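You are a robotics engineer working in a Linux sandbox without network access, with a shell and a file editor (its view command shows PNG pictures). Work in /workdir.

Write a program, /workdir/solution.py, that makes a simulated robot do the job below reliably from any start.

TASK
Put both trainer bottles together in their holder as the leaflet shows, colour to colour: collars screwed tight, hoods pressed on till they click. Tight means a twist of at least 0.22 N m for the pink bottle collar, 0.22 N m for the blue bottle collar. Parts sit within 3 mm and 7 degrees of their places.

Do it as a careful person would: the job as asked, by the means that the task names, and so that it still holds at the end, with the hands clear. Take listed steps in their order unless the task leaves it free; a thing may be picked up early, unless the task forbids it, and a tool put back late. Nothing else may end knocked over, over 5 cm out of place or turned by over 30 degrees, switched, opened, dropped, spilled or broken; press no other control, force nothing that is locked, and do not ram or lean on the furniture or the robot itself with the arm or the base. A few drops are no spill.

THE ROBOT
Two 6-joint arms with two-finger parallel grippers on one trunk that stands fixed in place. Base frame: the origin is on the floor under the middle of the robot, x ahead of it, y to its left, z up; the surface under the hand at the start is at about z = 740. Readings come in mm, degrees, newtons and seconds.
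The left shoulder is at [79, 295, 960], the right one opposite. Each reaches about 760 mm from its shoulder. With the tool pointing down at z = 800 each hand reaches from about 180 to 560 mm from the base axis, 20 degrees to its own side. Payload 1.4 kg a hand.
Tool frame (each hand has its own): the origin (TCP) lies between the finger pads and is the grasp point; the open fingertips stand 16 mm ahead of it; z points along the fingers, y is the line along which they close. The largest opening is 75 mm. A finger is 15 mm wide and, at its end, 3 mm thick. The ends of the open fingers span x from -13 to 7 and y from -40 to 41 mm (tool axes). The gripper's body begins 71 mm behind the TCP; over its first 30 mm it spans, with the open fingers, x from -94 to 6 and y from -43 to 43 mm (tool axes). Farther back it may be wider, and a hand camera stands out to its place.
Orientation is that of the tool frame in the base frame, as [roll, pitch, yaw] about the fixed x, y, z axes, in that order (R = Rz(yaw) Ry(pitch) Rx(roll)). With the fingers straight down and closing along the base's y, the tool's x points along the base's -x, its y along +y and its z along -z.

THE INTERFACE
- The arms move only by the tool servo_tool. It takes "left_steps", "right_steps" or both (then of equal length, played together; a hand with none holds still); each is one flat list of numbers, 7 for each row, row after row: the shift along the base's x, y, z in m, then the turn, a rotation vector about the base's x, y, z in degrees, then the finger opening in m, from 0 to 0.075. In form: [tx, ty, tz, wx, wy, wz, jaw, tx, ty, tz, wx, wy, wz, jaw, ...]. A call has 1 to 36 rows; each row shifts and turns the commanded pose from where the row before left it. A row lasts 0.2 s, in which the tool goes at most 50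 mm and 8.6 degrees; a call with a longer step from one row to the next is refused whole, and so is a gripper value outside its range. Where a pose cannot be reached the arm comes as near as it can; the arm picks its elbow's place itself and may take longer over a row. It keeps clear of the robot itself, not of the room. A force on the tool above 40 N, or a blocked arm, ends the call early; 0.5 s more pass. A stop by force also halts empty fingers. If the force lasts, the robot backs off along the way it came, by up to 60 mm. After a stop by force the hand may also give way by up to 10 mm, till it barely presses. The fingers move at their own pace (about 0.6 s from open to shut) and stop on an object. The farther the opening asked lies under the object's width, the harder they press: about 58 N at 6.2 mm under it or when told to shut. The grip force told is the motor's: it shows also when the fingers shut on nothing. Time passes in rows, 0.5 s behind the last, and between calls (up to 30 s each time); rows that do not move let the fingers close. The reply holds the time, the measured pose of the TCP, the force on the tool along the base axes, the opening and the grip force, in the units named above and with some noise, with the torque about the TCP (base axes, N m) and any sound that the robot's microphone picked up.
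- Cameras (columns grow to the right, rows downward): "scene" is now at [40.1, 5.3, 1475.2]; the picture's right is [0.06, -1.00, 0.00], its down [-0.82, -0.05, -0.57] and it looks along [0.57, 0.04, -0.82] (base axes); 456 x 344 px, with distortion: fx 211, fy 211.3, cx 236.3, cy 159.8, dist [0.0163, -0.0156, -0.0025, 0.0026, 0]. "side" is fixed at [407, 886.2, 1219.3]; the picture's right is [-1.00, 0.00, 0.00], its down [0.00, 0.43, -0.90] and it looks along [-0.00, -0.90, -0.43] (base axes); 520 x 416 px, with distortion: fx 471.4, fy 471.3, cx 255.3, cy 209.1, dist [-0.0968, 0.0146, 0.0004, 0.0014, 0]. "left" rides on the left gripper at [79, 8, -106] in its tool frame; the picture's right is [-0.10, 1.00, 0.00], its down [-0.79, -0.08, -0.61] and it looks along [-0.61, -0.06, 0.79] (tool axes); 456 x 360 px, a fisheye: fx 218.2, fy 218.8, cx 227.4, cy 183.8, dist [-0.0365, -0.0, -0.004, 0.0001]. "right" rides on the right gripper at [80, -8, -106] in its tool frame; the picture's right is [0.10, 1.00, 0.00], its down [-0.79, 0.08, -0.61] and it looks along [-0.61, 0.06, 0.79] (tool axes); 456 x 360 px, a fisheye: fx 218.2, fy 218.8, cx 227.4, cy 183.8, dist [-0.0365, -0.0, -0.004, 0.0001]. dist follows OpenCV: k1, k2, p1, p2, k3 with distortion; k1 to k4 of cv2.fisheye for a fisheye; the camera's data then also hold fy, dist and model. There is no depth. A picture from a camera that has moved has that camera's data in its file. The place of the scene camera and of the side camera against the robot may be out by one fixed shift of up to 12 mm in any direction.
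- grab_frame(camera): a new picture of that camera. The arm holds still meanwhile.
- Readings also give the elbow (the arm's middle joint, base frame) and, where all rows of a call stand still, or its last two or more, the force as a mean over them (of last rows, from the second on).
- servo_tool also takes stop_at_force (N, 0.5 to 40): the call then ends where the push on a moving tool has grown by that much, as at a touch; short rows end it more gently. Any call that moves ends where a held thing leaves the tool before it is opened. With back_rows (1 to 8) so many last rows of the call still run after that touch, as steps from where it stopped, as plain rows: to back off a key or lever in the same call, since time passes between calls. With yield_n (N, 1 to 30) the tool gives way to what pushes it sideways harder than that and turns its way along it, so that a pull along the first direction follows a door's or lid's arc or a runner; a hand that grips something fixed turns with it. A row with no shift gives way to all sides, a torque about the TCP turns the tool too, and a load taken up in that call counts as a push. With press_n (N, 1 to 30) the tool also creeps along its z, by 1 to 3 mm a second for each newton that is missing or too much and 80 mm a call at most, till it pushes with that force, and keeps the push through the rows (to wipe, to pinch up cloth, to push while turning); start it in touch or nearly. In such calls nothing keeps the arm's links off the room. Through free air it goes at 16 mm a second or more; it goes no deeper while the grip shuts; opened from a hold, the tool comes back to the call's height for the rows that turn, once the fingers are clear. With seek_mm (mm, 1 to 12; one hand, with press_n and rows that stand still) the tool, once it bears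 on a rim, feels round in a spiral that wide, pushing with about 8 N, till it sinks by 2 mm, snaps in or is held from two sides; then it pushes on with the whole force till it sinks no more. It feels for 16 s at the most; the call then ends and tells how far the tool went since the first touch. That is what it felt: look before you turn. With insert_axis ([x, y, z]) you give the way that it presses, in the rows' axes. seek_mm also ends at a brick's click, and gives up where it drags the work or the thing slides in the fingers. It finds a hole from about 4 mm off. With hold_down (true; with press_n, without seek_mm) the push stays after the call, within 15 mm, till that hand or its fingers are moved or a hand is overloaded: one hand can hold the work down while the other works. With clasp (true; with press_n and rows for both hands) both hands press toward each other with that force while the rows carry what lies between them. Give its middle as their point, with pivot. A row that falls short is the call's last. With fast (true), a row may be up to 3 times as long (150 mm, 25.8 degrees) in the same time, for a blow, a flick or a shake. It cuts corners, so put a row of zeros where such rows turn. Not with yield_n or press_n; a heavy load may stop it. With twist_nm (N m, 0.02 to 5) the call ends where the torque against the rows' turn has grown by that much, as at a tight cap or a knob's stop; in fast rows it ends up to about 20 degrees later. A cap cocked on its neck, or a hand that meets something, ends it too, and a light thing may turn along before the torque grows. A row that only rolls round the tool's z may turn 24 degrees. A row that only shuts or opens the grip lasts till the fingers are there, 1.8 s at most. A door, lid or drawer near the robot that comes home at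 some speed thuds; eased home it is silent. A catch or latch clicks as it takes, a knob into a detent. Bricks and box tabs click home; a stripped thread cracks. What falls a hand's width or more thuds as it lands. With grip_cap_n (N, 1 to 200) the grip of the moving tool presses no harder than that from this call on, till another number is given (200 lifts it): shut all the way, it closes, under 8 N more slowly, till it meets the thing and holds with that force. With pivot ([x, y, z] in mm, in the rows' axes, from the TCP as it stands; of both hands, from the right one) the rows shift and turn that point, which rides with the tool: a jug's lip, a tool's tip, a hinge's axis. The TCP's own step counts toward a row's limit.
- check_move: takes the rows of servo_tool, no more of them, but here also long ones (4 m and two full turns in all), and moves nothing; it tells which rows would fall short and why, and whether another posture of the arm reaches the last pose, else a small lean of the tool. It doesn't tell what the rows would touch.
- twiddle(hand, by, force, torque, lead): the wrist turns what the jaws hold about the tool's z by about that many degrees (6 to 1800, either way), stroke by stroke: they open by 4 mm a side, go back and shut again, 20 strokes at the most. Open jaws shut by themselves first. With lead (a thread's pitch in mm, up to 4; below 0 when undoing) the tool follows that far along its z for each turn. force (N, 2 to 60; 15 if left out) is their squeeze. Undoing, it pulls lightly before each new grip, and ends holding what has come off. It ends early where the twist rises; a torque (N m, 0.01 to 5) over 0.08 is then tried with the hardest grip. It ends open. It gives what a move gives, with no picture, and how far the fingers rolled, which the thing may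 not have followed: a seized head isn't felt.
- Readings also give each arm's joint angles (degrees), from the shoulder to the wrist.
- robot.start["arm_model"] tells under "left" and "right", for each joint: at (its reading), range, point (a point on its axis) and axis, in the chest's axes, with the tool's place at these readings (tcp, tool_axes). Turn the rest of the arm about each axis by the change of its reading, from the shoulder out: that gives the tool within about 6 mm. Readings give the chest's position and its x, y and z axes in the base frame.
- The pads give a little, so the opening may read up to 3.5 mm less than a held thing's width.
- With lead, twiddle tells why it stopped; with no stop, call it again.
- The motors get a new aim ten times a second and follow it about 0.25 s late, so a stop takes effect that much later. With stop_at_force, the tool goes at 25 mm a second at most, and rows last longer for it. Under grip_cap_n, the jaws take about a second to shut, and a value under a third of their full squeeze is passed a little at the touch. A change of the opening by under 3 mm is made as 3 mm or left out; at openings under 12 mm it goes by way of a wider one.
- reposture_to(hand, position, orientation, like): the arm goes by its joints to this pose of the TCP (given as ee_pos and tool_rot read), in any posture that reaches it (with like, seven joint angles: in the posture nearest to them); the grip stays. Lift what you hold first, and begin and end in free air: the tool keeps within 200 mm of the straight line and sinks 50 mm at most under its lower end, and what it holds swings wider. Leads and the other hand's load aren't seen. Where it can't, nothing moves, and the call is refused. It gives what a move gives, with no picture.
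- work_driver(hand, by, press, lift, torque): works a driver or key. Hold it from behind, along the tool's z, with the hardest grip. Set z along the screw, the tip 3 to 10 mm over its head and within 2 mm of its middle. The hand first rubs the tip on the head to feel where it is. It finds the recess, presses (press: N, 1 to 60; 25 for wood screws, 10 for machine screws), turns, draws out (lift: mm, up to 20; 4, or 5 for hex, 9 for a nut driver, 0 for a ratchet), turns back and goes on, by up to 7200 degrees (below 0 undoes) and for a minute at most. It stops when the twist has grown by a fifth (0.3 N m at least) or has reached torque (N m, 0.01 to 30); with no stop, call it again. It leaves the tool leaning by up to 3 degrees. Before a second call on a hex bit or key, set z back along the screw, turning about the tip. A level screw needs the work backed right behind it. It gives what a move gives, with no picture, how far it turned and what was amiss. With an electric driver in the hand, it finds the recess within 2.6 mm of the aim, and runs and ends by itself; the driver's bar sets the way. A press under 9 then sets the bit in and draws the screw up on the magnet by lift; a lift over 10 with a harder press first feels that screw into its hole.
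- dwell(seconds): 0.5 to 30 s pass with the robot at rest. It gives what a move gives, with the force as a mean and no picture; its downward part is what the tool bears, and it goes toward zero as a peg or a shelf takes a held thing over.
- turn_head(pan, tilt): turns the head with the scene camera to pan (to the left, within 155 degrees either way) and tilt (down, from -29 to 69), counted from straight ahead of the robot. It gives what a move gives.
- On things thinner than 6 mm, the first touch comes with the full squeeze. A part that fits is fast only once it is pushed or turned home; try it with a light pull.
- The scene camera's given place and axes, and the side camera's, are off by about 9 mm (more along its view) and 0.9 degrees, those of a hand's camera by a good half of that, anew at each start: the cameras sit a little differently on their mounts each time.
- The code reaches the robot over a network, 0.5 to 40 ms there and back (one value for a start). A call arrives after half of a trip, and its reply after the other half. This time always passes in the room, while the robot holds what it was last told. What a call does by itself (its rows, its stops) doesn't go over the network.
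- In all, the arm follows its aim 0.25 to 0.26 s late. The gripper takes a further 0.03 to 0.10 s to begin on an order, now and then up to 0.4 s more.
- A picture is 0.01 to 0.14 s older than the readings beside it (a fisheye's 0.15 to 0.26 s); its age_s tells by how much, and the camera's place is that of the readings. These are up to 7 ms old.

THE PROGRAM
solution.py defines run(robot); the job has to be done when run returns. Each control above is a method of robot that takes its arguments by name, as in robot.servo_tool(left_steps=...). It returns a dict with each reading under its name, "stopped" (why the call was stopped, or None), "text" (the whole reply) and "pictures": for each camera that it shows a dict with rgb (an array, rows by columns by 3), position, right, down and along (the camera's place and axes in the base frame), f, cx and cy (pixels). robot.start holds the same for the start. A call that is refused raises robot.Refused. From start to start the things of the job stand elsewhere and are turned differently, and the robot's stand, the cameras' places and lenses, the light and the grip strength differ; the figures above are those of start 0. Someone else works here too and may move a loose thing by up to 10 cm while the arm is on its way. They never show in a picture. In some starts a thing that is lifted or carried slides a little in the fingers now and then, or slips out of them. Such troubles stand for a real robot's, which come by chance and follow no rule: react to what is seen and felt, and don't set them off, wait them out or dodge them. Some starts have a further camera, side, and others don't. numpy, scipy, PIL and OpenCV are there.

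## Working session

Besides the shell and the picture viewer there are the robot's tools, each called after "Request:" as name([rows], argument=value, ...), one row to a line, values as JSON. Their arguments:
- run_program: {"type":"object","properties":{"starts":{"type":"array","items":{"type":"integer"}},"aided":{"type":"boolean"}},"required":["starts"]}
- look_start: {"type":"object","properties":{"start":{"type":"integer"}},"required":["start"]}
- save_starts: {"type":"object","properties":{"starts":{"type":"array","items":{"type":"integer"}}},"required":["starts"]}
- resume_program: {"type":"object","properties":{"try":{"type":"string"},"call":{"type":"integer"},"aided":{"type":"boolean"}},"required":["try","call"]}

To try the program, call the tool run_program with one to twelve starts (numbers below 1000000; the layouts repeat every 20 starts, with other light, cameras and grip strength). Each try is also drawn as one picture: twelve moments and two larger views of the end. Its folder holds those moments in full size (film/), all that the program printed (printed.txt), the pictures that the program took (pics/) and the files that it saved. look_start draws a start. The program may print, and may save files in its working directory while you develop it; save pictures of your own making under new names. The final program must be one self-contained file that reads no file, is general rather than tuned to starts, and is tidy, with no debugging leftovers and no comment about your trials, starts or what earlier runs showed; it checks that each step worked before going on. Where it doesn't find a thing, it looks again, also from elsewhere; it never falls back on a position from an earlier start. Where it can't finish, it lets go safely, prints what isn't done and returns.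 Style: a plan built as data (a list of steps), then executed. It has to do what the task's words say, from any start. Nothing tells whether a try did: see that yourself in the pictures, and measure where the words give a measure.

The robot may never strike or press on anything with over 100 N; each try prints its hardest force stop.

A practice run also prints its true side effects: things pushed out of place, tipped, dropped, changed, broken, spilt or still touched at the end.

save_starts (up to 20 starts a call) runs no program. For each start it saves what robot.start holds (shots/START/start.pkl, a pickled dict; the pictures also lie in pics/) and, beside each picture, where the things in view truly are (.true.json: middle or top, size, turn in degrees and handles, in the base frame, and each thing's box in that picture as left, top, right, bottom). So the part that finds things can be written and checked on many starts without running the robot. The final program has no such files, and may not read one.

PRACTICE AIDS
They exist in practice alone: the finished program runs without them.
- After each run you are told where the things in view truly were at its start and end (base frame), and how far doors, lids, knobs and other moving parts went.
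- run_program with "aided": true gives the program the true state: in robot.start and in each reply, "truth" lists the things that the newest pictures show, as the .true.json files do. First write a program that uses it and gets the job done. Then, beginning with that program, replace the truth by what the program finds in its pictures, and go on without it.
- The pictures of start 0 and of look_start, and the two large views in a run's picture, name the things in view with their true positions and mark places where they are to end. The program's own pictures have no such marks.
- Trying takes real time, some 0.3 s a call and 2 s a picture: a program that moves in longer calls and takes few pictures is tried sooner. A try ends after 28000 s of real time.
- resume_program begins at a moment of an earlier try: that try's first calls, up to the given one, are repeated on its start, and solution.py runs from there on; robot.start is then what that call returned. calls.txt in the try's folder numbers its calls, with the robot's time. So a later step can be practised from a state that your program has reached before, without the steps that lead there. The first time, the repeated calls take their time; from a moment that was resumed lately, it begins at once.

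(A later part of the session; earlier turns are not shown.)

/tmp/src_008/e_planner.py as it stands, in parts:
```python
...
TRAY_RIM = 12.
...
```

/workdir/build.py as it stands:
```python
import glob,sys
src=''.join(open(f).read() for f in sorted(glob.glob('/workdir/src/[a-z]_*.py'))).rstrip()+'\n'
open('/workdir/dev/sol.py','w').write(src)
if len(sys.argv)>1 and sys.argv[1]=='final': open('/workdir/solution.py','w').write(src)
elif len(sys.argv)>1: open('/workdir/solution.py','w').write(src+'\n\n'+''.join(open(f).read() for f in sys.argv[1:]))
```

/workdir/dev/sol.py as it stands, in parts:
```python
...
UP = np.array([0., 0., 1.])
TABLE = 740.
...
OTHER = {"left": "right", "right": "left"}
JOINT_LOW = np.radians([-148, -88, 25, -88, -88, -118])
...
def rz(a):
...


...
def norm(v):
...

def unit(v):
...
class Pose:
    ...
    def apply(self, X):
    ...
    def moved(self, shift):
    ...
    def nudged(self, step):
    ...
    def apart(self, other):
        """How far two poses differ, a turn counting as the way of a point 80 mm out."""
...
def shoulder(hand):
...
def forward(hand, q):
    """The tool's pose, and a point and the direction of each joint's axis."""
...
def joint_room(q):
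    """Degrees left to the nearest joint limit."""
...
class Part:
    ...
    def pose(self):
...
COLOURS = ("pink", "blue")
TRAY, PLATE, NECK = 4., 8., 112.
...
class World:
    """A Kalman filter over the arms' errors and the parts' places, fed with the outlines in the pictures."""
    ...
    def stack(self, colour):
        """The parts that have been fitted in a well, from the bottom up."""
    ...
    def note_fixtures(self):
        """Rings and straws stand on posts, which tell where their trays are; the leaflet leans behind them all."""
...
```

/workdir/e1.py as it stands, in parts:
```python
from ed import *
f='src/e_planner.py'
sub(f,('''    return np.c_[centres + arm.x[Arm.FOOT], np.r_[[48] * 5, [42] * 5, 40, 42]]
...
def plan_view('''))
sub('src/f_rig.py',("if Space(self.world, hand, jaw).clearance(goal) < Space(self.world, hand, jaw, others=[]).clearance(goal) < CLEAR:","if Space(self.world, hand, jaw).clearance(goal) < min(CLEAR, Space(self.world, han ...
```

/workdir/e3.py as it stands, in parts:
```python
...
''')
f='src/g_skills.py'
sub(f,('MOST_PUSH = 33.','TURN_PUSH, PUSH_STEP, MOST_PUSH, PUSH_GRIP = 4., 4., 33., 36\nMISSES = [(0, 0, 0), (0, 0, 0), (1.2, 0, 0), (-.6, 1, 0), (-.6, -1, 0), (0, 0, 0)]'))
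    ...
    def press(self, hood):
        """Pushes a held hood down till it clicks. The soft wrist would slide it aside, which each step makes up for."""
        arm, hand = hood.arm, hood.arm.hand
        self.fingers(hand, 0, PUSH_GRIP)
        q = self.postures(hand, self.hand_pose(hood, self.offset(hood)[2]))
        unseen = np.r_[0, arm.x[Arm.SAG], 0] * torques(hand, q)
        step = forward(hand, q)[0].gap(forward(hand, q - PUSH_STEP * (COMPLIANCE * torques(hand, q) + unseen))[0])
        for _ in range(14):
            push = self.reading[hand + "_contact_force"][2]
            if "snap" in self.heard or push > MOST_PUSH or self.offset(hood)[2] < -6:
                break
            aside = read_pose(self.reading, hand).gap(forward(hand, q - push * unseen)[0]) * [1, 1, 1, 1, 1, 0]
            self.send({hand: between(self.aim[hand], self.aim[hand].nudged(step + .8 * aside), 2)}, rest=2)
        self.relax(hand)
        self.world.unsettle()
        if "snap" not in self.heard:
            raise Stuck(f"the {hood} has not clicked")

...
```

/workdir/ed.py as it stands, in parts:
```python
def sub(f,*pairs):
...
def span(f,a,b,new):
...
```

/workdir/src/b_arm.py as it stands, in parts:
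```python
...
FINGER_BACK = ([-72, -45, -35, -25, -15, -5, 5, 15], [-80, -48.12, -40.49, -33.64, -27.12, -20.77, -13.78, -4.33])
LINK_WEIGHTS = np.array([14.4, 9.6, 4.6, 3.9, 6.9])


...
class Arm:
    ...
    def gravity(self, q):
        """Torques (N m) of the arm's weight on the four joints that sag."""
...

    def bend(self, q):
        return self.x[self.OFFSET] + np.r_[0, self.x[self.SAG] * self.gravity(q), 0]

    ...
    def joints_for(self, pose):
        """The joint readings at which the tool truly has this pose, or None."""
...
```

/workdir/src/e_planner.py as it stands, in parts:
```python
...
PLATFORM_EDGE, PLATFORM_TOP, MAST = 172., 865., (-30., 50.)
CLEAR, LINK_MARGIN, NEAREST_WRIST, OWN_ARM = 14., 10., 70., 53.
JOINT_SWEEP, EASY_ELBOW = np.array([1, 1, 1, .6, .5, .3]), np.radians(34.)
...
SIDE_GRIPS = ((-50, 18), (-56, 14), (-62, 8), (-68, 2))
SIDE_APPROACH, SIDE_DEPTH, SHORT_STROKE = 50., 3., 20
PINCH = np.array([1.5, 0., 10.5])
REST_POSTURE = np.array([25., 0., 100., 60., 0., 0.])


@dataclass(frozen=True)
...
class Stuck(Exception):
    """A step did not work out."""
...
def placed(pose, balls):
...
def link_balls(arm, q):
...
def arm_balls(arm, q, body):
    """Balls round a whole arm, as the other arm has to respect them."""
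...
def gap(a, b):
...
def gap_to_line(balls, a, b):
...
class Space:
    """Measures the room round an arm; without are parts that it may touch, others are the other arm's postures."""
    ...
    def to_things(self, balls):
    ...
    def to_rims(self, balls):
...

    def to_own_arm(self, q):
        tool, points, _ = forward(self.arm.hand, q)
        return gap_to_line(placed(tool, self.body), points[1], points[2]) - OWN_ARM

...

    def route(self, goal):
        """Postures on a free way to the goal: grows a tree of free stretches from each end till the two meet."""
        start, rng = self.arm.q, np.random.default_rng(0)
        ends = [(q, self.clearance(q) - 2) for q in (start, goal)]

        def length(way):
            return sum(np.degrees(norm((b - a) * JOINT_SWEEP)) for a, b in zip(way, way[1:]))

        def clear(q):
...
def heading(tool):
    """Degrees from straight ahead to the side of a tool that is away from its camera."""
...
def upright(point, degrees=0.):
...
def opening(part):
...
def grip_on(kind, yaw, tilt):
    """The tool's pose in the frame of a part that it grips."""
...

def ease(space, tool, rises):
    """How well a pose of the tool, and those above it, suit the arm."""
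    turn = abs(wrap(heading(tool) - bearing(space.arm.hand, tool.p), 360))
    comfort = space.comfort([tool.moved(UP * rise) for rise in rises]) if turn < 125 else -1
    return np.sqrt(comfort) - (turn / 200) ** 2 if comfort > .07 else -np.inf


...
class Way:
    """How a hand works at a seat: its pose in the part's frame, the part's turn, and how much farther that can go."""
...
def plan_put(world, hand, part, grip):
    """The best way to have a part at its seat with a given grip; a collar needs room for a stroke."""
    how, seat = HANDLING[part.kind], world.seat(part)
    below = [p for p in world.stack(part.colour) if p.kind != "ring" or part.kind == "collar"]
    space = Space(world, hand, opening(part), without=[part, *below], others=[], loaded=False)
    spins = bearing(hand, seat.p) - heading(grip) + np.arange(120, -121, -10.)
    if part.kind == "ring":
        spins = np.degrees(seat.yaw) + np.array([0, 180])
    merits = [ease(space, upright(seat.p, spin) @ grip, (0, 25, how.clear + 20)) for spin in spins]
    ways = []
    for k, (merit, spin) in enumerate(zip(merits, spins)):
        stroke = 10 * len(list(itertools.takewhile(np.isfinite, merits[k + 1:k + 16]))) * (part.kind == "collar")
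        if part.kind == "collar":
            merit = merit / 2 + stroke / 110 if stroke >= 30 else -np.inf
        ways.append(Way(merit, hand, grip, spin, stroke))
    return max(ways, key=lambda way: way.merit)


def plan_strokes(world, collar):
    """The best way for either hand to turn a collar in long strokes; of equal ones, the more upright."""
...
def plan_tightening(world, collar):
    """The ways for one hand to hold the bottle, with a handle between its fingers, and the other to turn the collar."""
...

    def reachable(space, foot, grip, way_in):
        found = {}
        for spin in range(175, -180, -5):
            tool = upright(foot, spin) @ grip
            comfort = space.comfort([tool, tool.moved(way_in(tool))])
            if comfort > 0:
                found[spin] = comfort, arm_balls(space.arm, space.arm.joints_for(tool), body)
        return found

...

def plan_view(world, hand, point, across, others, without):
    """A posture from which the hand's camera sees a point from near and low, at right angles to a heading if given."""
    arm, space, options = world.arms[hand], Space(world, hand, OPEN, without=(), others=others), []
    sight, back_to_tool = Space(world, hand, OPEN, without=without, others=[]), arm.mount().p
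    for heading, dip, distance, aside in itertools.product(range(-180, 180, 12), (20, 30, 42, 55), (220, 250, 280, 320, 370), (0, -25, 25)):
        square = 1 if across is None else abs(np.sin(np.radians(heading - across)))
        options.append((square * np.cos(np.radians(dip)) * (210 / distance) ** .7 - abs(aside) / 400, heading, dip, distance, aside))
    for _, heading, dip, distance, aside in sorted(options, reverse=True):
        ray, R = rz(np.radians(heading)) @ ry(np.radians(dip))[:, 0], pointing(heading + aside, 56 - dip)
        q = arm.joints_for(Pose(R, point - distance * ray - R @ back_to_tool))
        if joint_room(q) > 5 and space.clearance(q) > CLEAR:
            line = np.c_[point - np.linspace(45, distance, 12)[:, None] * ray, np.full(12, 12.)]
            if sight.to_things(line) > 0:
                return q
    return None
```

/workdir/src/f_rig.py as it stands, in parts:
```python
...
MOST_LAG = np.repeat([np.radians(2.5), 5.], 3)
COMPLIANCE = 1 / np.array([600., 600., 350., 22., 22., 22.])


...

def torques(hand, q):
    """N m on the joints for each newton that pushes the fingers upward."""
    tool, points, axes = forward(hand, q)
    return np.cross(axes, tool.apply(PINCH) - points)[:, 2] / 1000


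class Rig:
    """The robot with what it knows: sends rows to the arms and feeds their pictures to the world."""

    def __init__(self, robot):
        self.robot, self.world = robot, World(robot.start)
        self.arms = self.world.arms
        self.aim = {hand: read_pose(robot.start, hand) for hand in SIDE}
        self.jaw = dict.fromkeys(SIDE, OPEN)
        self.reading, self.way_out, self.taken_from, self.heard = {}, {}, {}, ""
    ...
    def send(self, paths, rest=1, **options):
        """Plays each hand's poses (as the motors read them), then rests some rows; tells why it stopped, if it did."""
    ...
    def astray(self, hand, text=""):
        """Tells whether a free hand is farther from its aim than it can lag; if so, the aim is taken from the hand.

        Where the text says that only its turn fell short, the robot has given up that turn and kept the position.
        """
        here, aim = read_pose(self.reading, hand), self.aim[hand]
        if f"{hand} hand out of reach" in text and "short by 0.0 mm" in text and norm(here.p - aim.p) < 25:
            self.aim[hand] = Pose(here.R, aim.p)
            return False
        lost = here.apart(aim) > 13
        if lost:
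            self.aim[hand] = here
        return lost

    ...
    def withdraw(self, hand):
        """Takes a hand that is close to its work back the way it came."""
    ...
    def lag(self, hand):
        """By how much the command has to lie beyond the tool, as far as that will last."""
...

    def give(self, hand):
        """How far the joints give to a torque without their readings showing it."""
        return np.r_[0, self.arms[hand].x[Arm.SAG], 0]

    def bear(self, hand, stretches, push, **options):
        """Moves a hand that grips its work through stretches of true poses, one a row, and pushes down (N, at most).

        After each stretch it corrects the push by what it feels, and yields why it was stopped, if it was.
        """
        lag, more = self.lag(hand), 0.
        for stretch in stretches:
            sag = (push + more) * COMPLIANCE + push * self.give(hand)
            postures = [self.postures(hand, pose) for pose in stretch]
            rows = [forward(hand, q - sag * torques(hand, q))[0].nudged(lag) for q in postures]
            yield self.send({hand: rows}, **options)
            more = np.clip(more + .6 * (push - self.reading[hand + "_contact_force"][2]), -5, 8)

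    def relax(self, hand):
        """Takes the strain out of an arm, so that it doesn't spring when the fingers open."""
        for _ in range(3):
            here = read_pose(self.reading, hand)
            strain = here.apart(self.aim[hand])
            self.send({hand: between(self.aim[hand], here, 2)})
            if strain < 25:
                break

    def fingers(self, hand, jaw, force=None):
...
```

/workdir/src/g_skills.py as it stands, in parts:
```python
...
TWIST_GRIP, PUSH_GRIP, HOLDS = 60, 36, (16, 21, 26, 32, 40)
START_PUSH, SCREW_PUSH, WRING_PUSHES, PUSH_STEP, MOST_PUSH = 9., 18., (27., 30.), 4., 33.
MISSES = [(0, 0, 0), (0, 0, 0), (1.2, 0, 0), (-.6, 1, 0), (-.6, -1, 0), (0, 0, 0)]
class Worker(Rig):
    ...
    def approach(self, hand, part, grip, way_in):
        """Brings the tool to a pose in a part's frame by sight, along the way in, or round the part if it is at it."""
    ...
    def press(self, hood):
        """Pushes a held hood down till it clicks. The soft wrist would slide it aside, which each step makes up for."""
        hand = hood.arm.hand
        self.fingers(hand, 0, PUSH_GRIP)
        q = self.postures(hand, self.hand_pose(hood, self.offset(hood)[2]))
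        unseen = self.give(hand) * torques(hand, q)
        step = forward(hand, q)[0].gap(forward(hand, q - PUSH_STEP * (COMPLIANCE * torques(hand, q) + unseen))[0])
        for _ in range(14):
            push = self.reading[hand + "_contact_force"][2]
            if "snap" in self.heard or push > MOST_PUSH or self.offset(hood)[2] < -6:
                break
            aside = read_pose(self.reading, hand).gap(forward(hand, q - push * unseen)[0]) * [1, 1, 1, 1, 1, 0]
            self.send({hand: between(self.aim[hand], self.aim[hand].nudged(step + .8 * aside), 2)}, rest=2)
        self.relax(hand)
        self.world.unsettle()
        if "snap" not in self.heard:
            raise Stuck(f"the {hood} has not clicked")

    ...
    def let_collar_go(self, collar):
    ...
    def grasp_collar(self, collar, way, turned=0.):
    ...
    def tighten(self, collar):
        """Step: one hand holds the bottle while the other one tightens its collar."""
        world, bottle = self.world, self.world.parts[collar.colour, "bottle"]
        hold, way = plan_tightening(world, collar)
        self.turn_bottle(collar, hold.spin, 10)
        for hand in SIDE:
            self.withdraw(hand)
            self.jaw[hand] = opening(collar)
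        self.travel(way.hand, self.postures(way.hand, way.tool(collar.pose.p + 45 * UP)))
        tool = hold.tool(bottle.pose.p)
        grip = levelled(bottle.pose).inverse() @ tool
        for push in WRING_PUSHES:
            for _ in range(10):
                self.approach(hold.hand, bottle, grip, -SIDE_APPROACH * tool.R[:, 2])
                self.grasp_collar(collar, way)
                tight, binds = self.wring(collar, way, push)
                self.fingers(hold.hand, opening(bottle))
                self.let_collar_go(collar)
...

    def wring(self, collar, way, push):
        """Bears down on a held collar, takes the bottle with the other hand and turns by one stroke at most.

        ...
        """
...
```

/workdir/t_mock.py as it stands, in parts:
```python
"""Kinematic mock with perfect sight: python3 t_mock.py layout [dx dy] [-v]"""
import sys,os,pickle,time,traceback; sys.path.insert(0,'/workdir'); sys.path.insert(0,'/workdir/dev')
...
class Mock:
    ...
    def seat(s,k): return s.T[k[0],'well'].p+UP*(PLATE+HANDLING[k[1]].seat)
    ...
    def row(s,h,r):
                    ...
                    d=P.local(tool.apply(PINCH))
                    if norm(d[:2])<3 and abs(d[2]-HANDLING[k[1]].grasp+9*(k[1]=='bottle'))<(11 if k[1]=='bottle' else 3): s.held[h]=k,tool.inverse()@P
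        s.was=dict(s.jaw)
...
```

```bash
cd /workdir; cp -r src /tmp/src_022b; python3 - <<'E'
from ed import *
# arm: compliance
sub('src/b_arm.py',("LINK_WEIGHTS = np.array([14.4, 9.6, 4.6, 3.9, 6.9])\n","""PINCH = np.array([1.5, 0., 10.5])
LINK_WEIGHTS = np.array([14.4, 9.6, 4.6, 3.9, 6.9])
COMPLIANCE = 1 / np.array([600., 600., 350., 22., 22., 22.])
"""),
("    def bend(self, q):",'''    def torques(self, q):
        """N m on the joints for each newton that pushes the fingers upward."""
        tool, points, axes = forward(self.hand, q)
        return np.cross(axes, tool.apply(PINCH) - points)[:, 2] / 1000

    def give(self):
        """How far the joints give to a torque without their readings showing it."""
        return np.r_[0, self.x[self.SAG], 0]

    def pushing(self, q, push, more=0.):
        """The posture to command so that the tool, held up at q, pushes down with so many N."""
        return q - ((push + more) * COMPLIANCE + push * self.give()) * self.torques(q)

    def bend(self, q):'''),
("self.x[self.OFFSET] + np.r_[0, self.x[self.SAG] * self.gravity(q), 0]","self.x[self.OFFSET] + self.give() * np.r_[0, self.gravity(q), 0]"))
sub('src/e_planner.py',("PINCH = np.array([1.5, 0., 10.5])\n","START_PUSH, SCREW_PUSH, WRING_PUSH, EXTRA_PUSH = 9., 18., 27., 8.\n"),
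 ("SIDE_APPROACH, SIDE_DEPTH, SHORT_STROKE = 50., 3., 20","SIDE_APPROACH, SIDE_DEPTH, SHORT_STROKES = 50., 3., (5, 10, 20)"))
span('src/e_planner.py','    def to_own_arm(self, q):','    def route(','''    def to_robot(self, q):
        """The least distance of the hand and the wrist from the robot's trunk and from their own upper arm."""
        tool, points, _ = forward(self.arm.hand, q)
        wrist = link_balls(self.arm, q)[-2:]
        x, y, z, r = np.r_[placed(self.arm.tool(q), self.body), wrist].T
        return min((np.maximum(x - PLATFORM_EDGE, z - PLATFORM_TOP) - r).min() - 8,
                   (np.hypot(x - MAST[0], y) - r).min() - MAST[1],
                   (wrist[0, :3] - shoulder(self.arm.hand)) @ rz(q[0])[:, 0] - NEAREST_WRIST,
                   gap_to_line(placed(tool, self.body), points[1], points[2]) - OWN_ARM)

    def clearance(self, q):
        """The least distance of the hand and its load from anything, less a margin for what is known roughly."""
        tool = self.arm.tool(q)
        hand, links = placed(tool, self.body), link_balls(self.arm, q)
        x, _, z, r = np.r_[hand, links[-2:]].T
        gaps = [min((z - r - TABLE - TRAY - np.clip(r, 0, TRAY_RIM)).min(), self.to_rims(hand)) + CLEAR / 2,
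                (np.maximum(.82 * (self.back - x) + .57 * (z - TABLE), z - 1020) - r).min() + CLEAR, self.to_robot(q)]
        hand = np.concatenate([hand] + [placed(tool, balls) for balls in self.load])
        return min(*gaps, self.to_things(hand), gap(np.r_[hand, links + [0, 0, 0, LINK_MARGIN]], self.other) - 10)

    def comfort(self, poses, push=0.):
        """Over 0 where the arm can take all the poses and push in the first, up to 1 where it has plenty of room."""
        postures = [self.arm.joints_for(pose) for pose in poses]
        room = min(joint_room(q) for q in postures)
        if room < 2:
            return -1.
        elbow, free = min(q[2] for q in postures) - JOINT_LOW[2], min(map(self.clearance, postures))
        if push:
            command = self.arm.pushing(postures[0], push, EXTRA_PUSH)
            room, free = min(room, joint_room(command) + 1), min(free, self.to_robot(command) + 8)
        return min((room - 2) / 14, (elbow / EASY_ELBOW) ** 2, (free - 3) / CLEAR, 1)

''')
sub('src/e_planner.py',("def ease(space, tool, rises):","def ease(space, tool, rises, push=0.):"),
("space.comfort([tool.moved(UP * rise) for rise in rises]) if","space.comfort([tool.moved(UP * rise) for rise in rises], push) if"),
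("    merits = [ease(space, upright(seat.p, spin) @ grip, (0, 25, how.clear + 20)) for spin in spins]\n","""    push = SCREW_PUSH * (part.kind == "collar")
    merits = [ease(space, upright(seat.p, spin) @ grip, (0, 25, how.clear + 20), push) for spin in spins]
"""))
span('src/e_planner.py','    def reachable(space, foot, grip, way_in):','def plan_view(','''    def reachable(space, foot, grip, way_in, push):
        found = {}
        for spin in range(175, -180, -5):
            tool = upright(foot, spin) @ grip
            comfort = space.comfort([tool, tool.moved(way_in(tool))], push)
            if comfort > 0:
                q = space.arm.joints_for(tool)
                postures = [q, space.arm.pushing(q, push, EXTRA_PUSH)] if push else [q]
                found[spin] = comfort, np.concatenate([arm_balls(space.arm, q, body) for q in postures])
        return found

    for holder, turner in OTHER.items():
        holding, turning = (Space(world, hand, opening(collar), world.stack(collar.colour), [])
                            for hand in (holder, turner))
        grips = [grip_on("collar", 0, tilt) for tilt in (0, 15, 30, 40, 48, 55, 62)]
        turns = [(grip, reachable(turning, feet[1], grip, lambda tool: 40 * UP, WRING_PUSH)) for grip in grips]
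        for tilt, lower in SIDE_GRIPS:
            hold = grip_on("bottle", 0, tilt)
            hold = hold.moved(SIDE_DEPTH * unit(hold.R[:, 2] * [1, 1, 0]) - lower * UP)
            holds = reachable(holding, feet[0], hold, lambda tool: -SIDE_APPROACH * tool.R[:, 2], 0)
            for (spin, (comfort, held)), (grip, turned) in itertools.product(holds.items(), turns):
                merits = {k: min(comfort, other, (gap(held, balls) - 6) / 20) for k, (other, balls) in turned.items()}
                for first, stroke in itertools.product(merits, SHORT_STROKES):
                    least = min(merits.get(first - k, 0) for k in range(-5, stroke + 6, 5))
                    if least > 0:
                        merit = least * (stroke + 10)
                        options.append((Way(merit, holder, hold, spin, 0), Way(merit, turner, grip, first, stroke)))
    if not options:
        raise Stuck(f"no room for both hands at the {collar}")
    return max(options, key=lambda ways: ways[0].merit)


''')
sub('src/f_rig.py',("COMPLIANCE = 1 / np.array([600., 600., 350., 22., 22., 22.])\n",""))
span('src/f_rig.py','def torques(hand, q):','class Rig:','')
span('src/f_rig.py','    def give(self, hand):','    def bear(','')
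span('src/f_rig.py','        lag, more = self.lag(hand), 0.','    def relax(','''        arm, lag, more = self.arms[hand], self.lag(hand), 0.
        for stretch in stretches:
            rows = [forward(hand, arm.pushing(self.postures(hand, pose), push, more))[0].nudged(lag) for pose in stretch]
            yield self.send({hand: rows}, **options)
            more = np.clip(more + .6 * (push - self.reading[hand + "_contact_force"][2]), -5, EXTRA_PUSH)

''')
sub('src/f_rig.py',("        lost = here.apart(aim) > 13\n",'        lost = here.apart(aim) > 13 and not (text and self.reading[hand + "_contact_force"][2] > 8)\n'))
sub('src/g_skills.py',("START_PUSH, SCREW_PUSH, WRING_PUSHES, PUSH_STEP, MOST_PUSH = 9., 18., (27., 30.), 4., 33.","PUSH_STEP, MOST_PUSH = 4., 33."),
("""        hand = hood.arm.hand
        self.fingers(hand, 0, PUSH_GRIP)""","""        arm, hand = hood.arm, hood.arm.hand
        self.fingers(hand, 0, PUSH_GRIP)"""),
("unseen = self.give(hand) * torques(hand, q)","unseen = arm.give() * arm.torques(q)"),
("forward(hand, q - PUSH_STEP * (COMPLIANCE * torques(hand, q) + unseen))[0])","forward(hand, arm.pushing(q, PUSH_STEP))[0])"))
span('src/g_skills.py','        for push in WRING_PUSHES:','    def wring(','''        bound = 0
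        for _ in range(8 + 120 // way.stroke):
            self.approach(hold.hand, bottle, grip, -SIDE_APPROACH * tool.R[:, 2])
            self.grasp_collar(collar, way)
            tight, binds = self.wring(collar, way, WRING_PUSH + 3 * min(bound, 1))
            self.fingers(hold.hand, opening(bottle))
            self.let_collar_go(collar)
            bound += binds
            if tight and (not binds or bound > 2):
                self.withdraw(way.hand)
                return self.withdraw(hold.hand)
        raise Stuck(f"the {collar} does not get tight")

''')
sub('t_mock.py',("if norm(d[:2])<3 and abs(d[2]","if norm(d[:2])<3+2*(k[1]=='bottle') and abs(d[2]"))
E
python3 build.py; cat > t_map.py <<'E'
"""Feasibility of the two-handed step in each layout (and with the holder shifted)."""
import sys,os; sys.path.insert(0,'/workdir'); args=sys.argv[1:]; sys.argv=['x']
import t_mock as M
from t_mock import *
def world(n,sh):
    m=Mock(n,sh); w=World(m.start)
    for k,p in w.parts.items(): p.place=m.T[k]
    w.note_fixtures()
    for k,p in w.parts.items():
        if k[1] not in('well','hood'): p.place=Pose(m.T[k[0],'well'].R,m.seat(k)); p.fitted=True
    return w
for a in args:
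    v=[float(x) for x in a.split(',')]; w=world(int(v[0]),v[1:] or [0,0]); out=a
    for c in COLOURS:
        col=w.parts[c,'collar']; out+=f' | {c} {col.pose.p[:2].round()}'; t=time.process_time()
        try:
            h,y=plan_tightening(w,col); T=y.tool(col.pose.p); H=h.tool(col.pose.p)
            out+=f' m{h.merit/(y.stroke+10):.2f} s{y.stroke} {y.hand[0]} tilt {180-T.lean:.0f} h{heading(T):.0f} hold {180-H.lean:.0f} h{heading(H):.0f}'
        except Stuck as e: out+=' NONE'
        out+=f' {time.process_time()-t:.0f}s'
        try: y=plan_strokes(w,col); out+=f' strokes {y.stroke}{y.hand[0]}'
        except Stuck: out+=' NOSTROKE'
    print(out,flush=True)
E
export OMP_NUM_THREADS=1 OPENBLAS_NUM_THREADS=1; seq 0 19 | xargs -P2 -n2 python3 t_map.py | sort -n
```

```text
0 | pink [472. 134.] m0.73 s20 r tilt 48 h70 hold 56 h80 3s strokes 150l | blue [490.   6.] m0.70 s20 l tilt 62 h-20 hold 56 h-80 3s strokes 130r
1 | pink [388. 121.] m0.88 s20 r tilt 48 h105 hold 56 h95 5s strokes 150l | blue [484.  35.] m0.79 s20 l tilt 48 h-70 hold 50 h-75 3s strokes 120r
2 | pink [548. -57.] m0.67 s20 l tilt 62 h-30 hold 56 h-90 2s strokes 130r | blue [520.  71.] m0.70 s20 r tilt 62 h70 hold 56 h90 3s strokes 130l
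3 | pink [358.  92.] m0.88 s20 r tilt 48 h100 hold 56 h90 5s strokes 150l | blue [470.  27.] m0.88 s20 l tilt 48 h-65 hold 56 h-75 4s strokes 110r
4 | pink [235.  41.] m0.19 s5 l tilt 0 h60 hold 62 h-65 5s strokes 150l | blue [365.  45.] m0.88 s20 l tilt 48 h-60 hold 56 h-70 6s strokes 150l
5 | pink [457. -38.] m0.88 s20 r tilt 48 h85 hold 56 h75 4s strokes 130r | blue [ 513. -154.] m0.68 s20 l tilt 62 h-15 hold 68 h-95 2s strokes 130r
6 | pink [496.  59.] m0.87 s20 r tilt 55 h90 hold 56 h80 3s strokes 120l | blue [366.  45.] m0.88 s20 l tilt 48 h-60 hold 56 h-70 6s strokes 150l
7 | pink [377.  -6.] m0.88 s20 r tilt 48 h85 hold 56 h75 5s strokes 150r | blue [263.  58.] m0.49 s20 r tilt 30 h100 hold 68 h80 5s strokes 150l
8 | pink [509. -60.] m0.85 s20 l tilt 62 h-70 hold 56 h-80 3s strokes 90r | blue [389. -12.] m0.88 s20 r tilt 48 h85 hold 56 h75 6s strokes 150r
9 | pink [437.  85.] m0.88 s20 l tilt 48 h-60 hold 56 h-70 5s strokes 150l | blue [539. 165.] m0.51 s5 r tilt 62 h70 hold 50 h105 2s strokes 110l
10 | pink [399. 114.] m0.70 s20 r tilt 62 h55 hold 56 h70 4s strokes 150l | blue [389. -16.] m0.82 s20 l tilt 48 h-45 hold 56 h-60 5s strokes 150r
11 | pink [ 339. -110.] m0.88 s20 l tilt 48 h-80 hold 56 h-90 5s strokes 150r | blue [435. -24.] m0.88 s20 l tilt 48 h-60 hold 56 h-70 5s strokes 140r
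12 | pink [512.  56.] m0.84 s20 r tilt 62 h90 hold 50 h80 3s strokes 90r | blue [390. 100.] m0.88 s20 r tilt 48 h100 hold 56 h90 4s strokes 150l
13 | pink [414.  97.] m0.88 s20 r tilt 48 h100 hold 56 h90 4s strokes 150l | blue [286. 121.] m0.88 s20 r tilt 48 h105 hold 56 h95 5s strokes 150l
14 | pink [306.  -8.] m0.74 s20 l tilt 48 h-75 hold 56 h-70 5s strokes 150l | blue [430.  30.] m0.87 s20 r tilt 48 h90 hold 50 h80 4s strokes 140l
15 | pink [468.   5.] m0.88 s20 l tilt 48 h-70 hold 56 h-80 3s strokes 90l | blue [338.  -5.] m0.88 s20 l tilt 48 h-65 hold 56 h-75 6s strokes 150l
16 | pink [419.  61.] m0.88 s20 l tilt 48 h-60 hold 56 h-70 6s strokes 150l | blue [549.  67.] m0.72 s20 r tilt 62 h80 hold 56 h90 2s strokes 70l
17 | pink [278.  22.] m0.67 s20 r tilt 30 h80 hold 68 h70 5s strokes 150l | blue [376. -64.] m0.88 s20 r tilt 48 h75 hold 56 h65 4s strokes 150r
18 | pink [ 487. -128.] m0.70 s20 l tilt 62 h-30 hold 56 h-90 3s strokes 150r | blue [471.   2.] m0.73 s20 r tilt 48 h65 hold 56 h75 4s strokes 130l
19 | pink [276. 124.] m0.67 s20 r tilt 30 h105 hold 68 h95 4s strokes 150l | blue [350.  18.] m0.77 s20 r tilt 40 h70 hold 56 h60 5s strokes 150l
```

```bash
cd /workdir; ls; wc -l src/*; cat build.py; cat t_all.sh
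```

```text
build.py
caltest.py
dev
e1.py
e2.py
e3.py
e4.py
e5.py
e6.py
ed.py
errfit.py
errfit2.py
fingfit.py
fitk.py
kin.py
lk.py
pics
runs
sfm.py
shapefit.py
shapefit2.py
shots
show.py
solution.py
src
start0
t_K.py
t_all.sh
t_ar.py
t_ar2.py
t_arm.py
t_body.py
t_bz.py
t_calls.py
t_chk.py
t_chk2.py
t_chk3.py
t_col.py
t_col2.py
t_dr.py
t_drift.py
t_find.py
t_fx.py
t_fx2.py
t_gr.py
t_hd.py
t_hd2.py
t_hold.py
t_hold2.py
t_hold3.py
t_ins.py
t_jump.py
t_k.py
t_lag.py
t_lag2.py
t_leaf.py
t_map.py
t_mock.py
t_moved.py
t_ov.py
t_pic.py
t_plan.py
t_play.py
t_pq.py
t_pr.py
t_pt.py
t_push.py
t_pw.py
t_pw2.py
t_pw3.py
t_pz.py
t_res.py
t_scr.py
t_sd.py
t_seat.py
t_st.py
t_st2.py
t_stiff.py
t_stiff2.py
t_sv.py
t_sv2.py
t_tg.py
t_two.py
t_wb.py
t_wf.py
t_wg.py
t_wr.py
t_z.py
t_z2.py
t_zoom.py
tl.py
up.py
v
   189 src/a_geometry.py
   257 src/b_arm.py
   302 src/c_shapes.py
   264 src/d_world.py
   375 src/e_planner.py
   211 src/f_rig.py
   447 src/g_skills.py
  2045 total
import glob,sys
src=''.join(open(f).read() for f in sorted(glob.glob('/workdir/src/[a-z]_*.py'))).rstrip()+'\n'
open('/workdir/dev/sol.py','w').write(src)
if len(sys.argv)>1 and sys.argv[1]=='final': open('/workdir/solution.py','w').write(src)
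elif len(sys.argv)>1: open('/workdir/solution.py','w').write(src+'\n\n'+''.join(open(f).read() for f in sys.argv[1:]))
cd /workdir; rm -rf /tmp/mock; mkdir -p /tmp/mock; export OMP_NUM_THREADS=1 OPENBLAS_NUM_THREADS=1
(seq 0 19 | xargs -P2 -I{} sh -c 'python3 t_mock.py {} > /tmp/mock/{}.txt 2>&1'); for i in $(seq 0 19); do sed 's/np.float64//g;s/array//g' /tmp/mock/$i.txt | grep -v "^Both" | tail -6 | tr '\n' ' ' | cut -c1-400; echo; done
```

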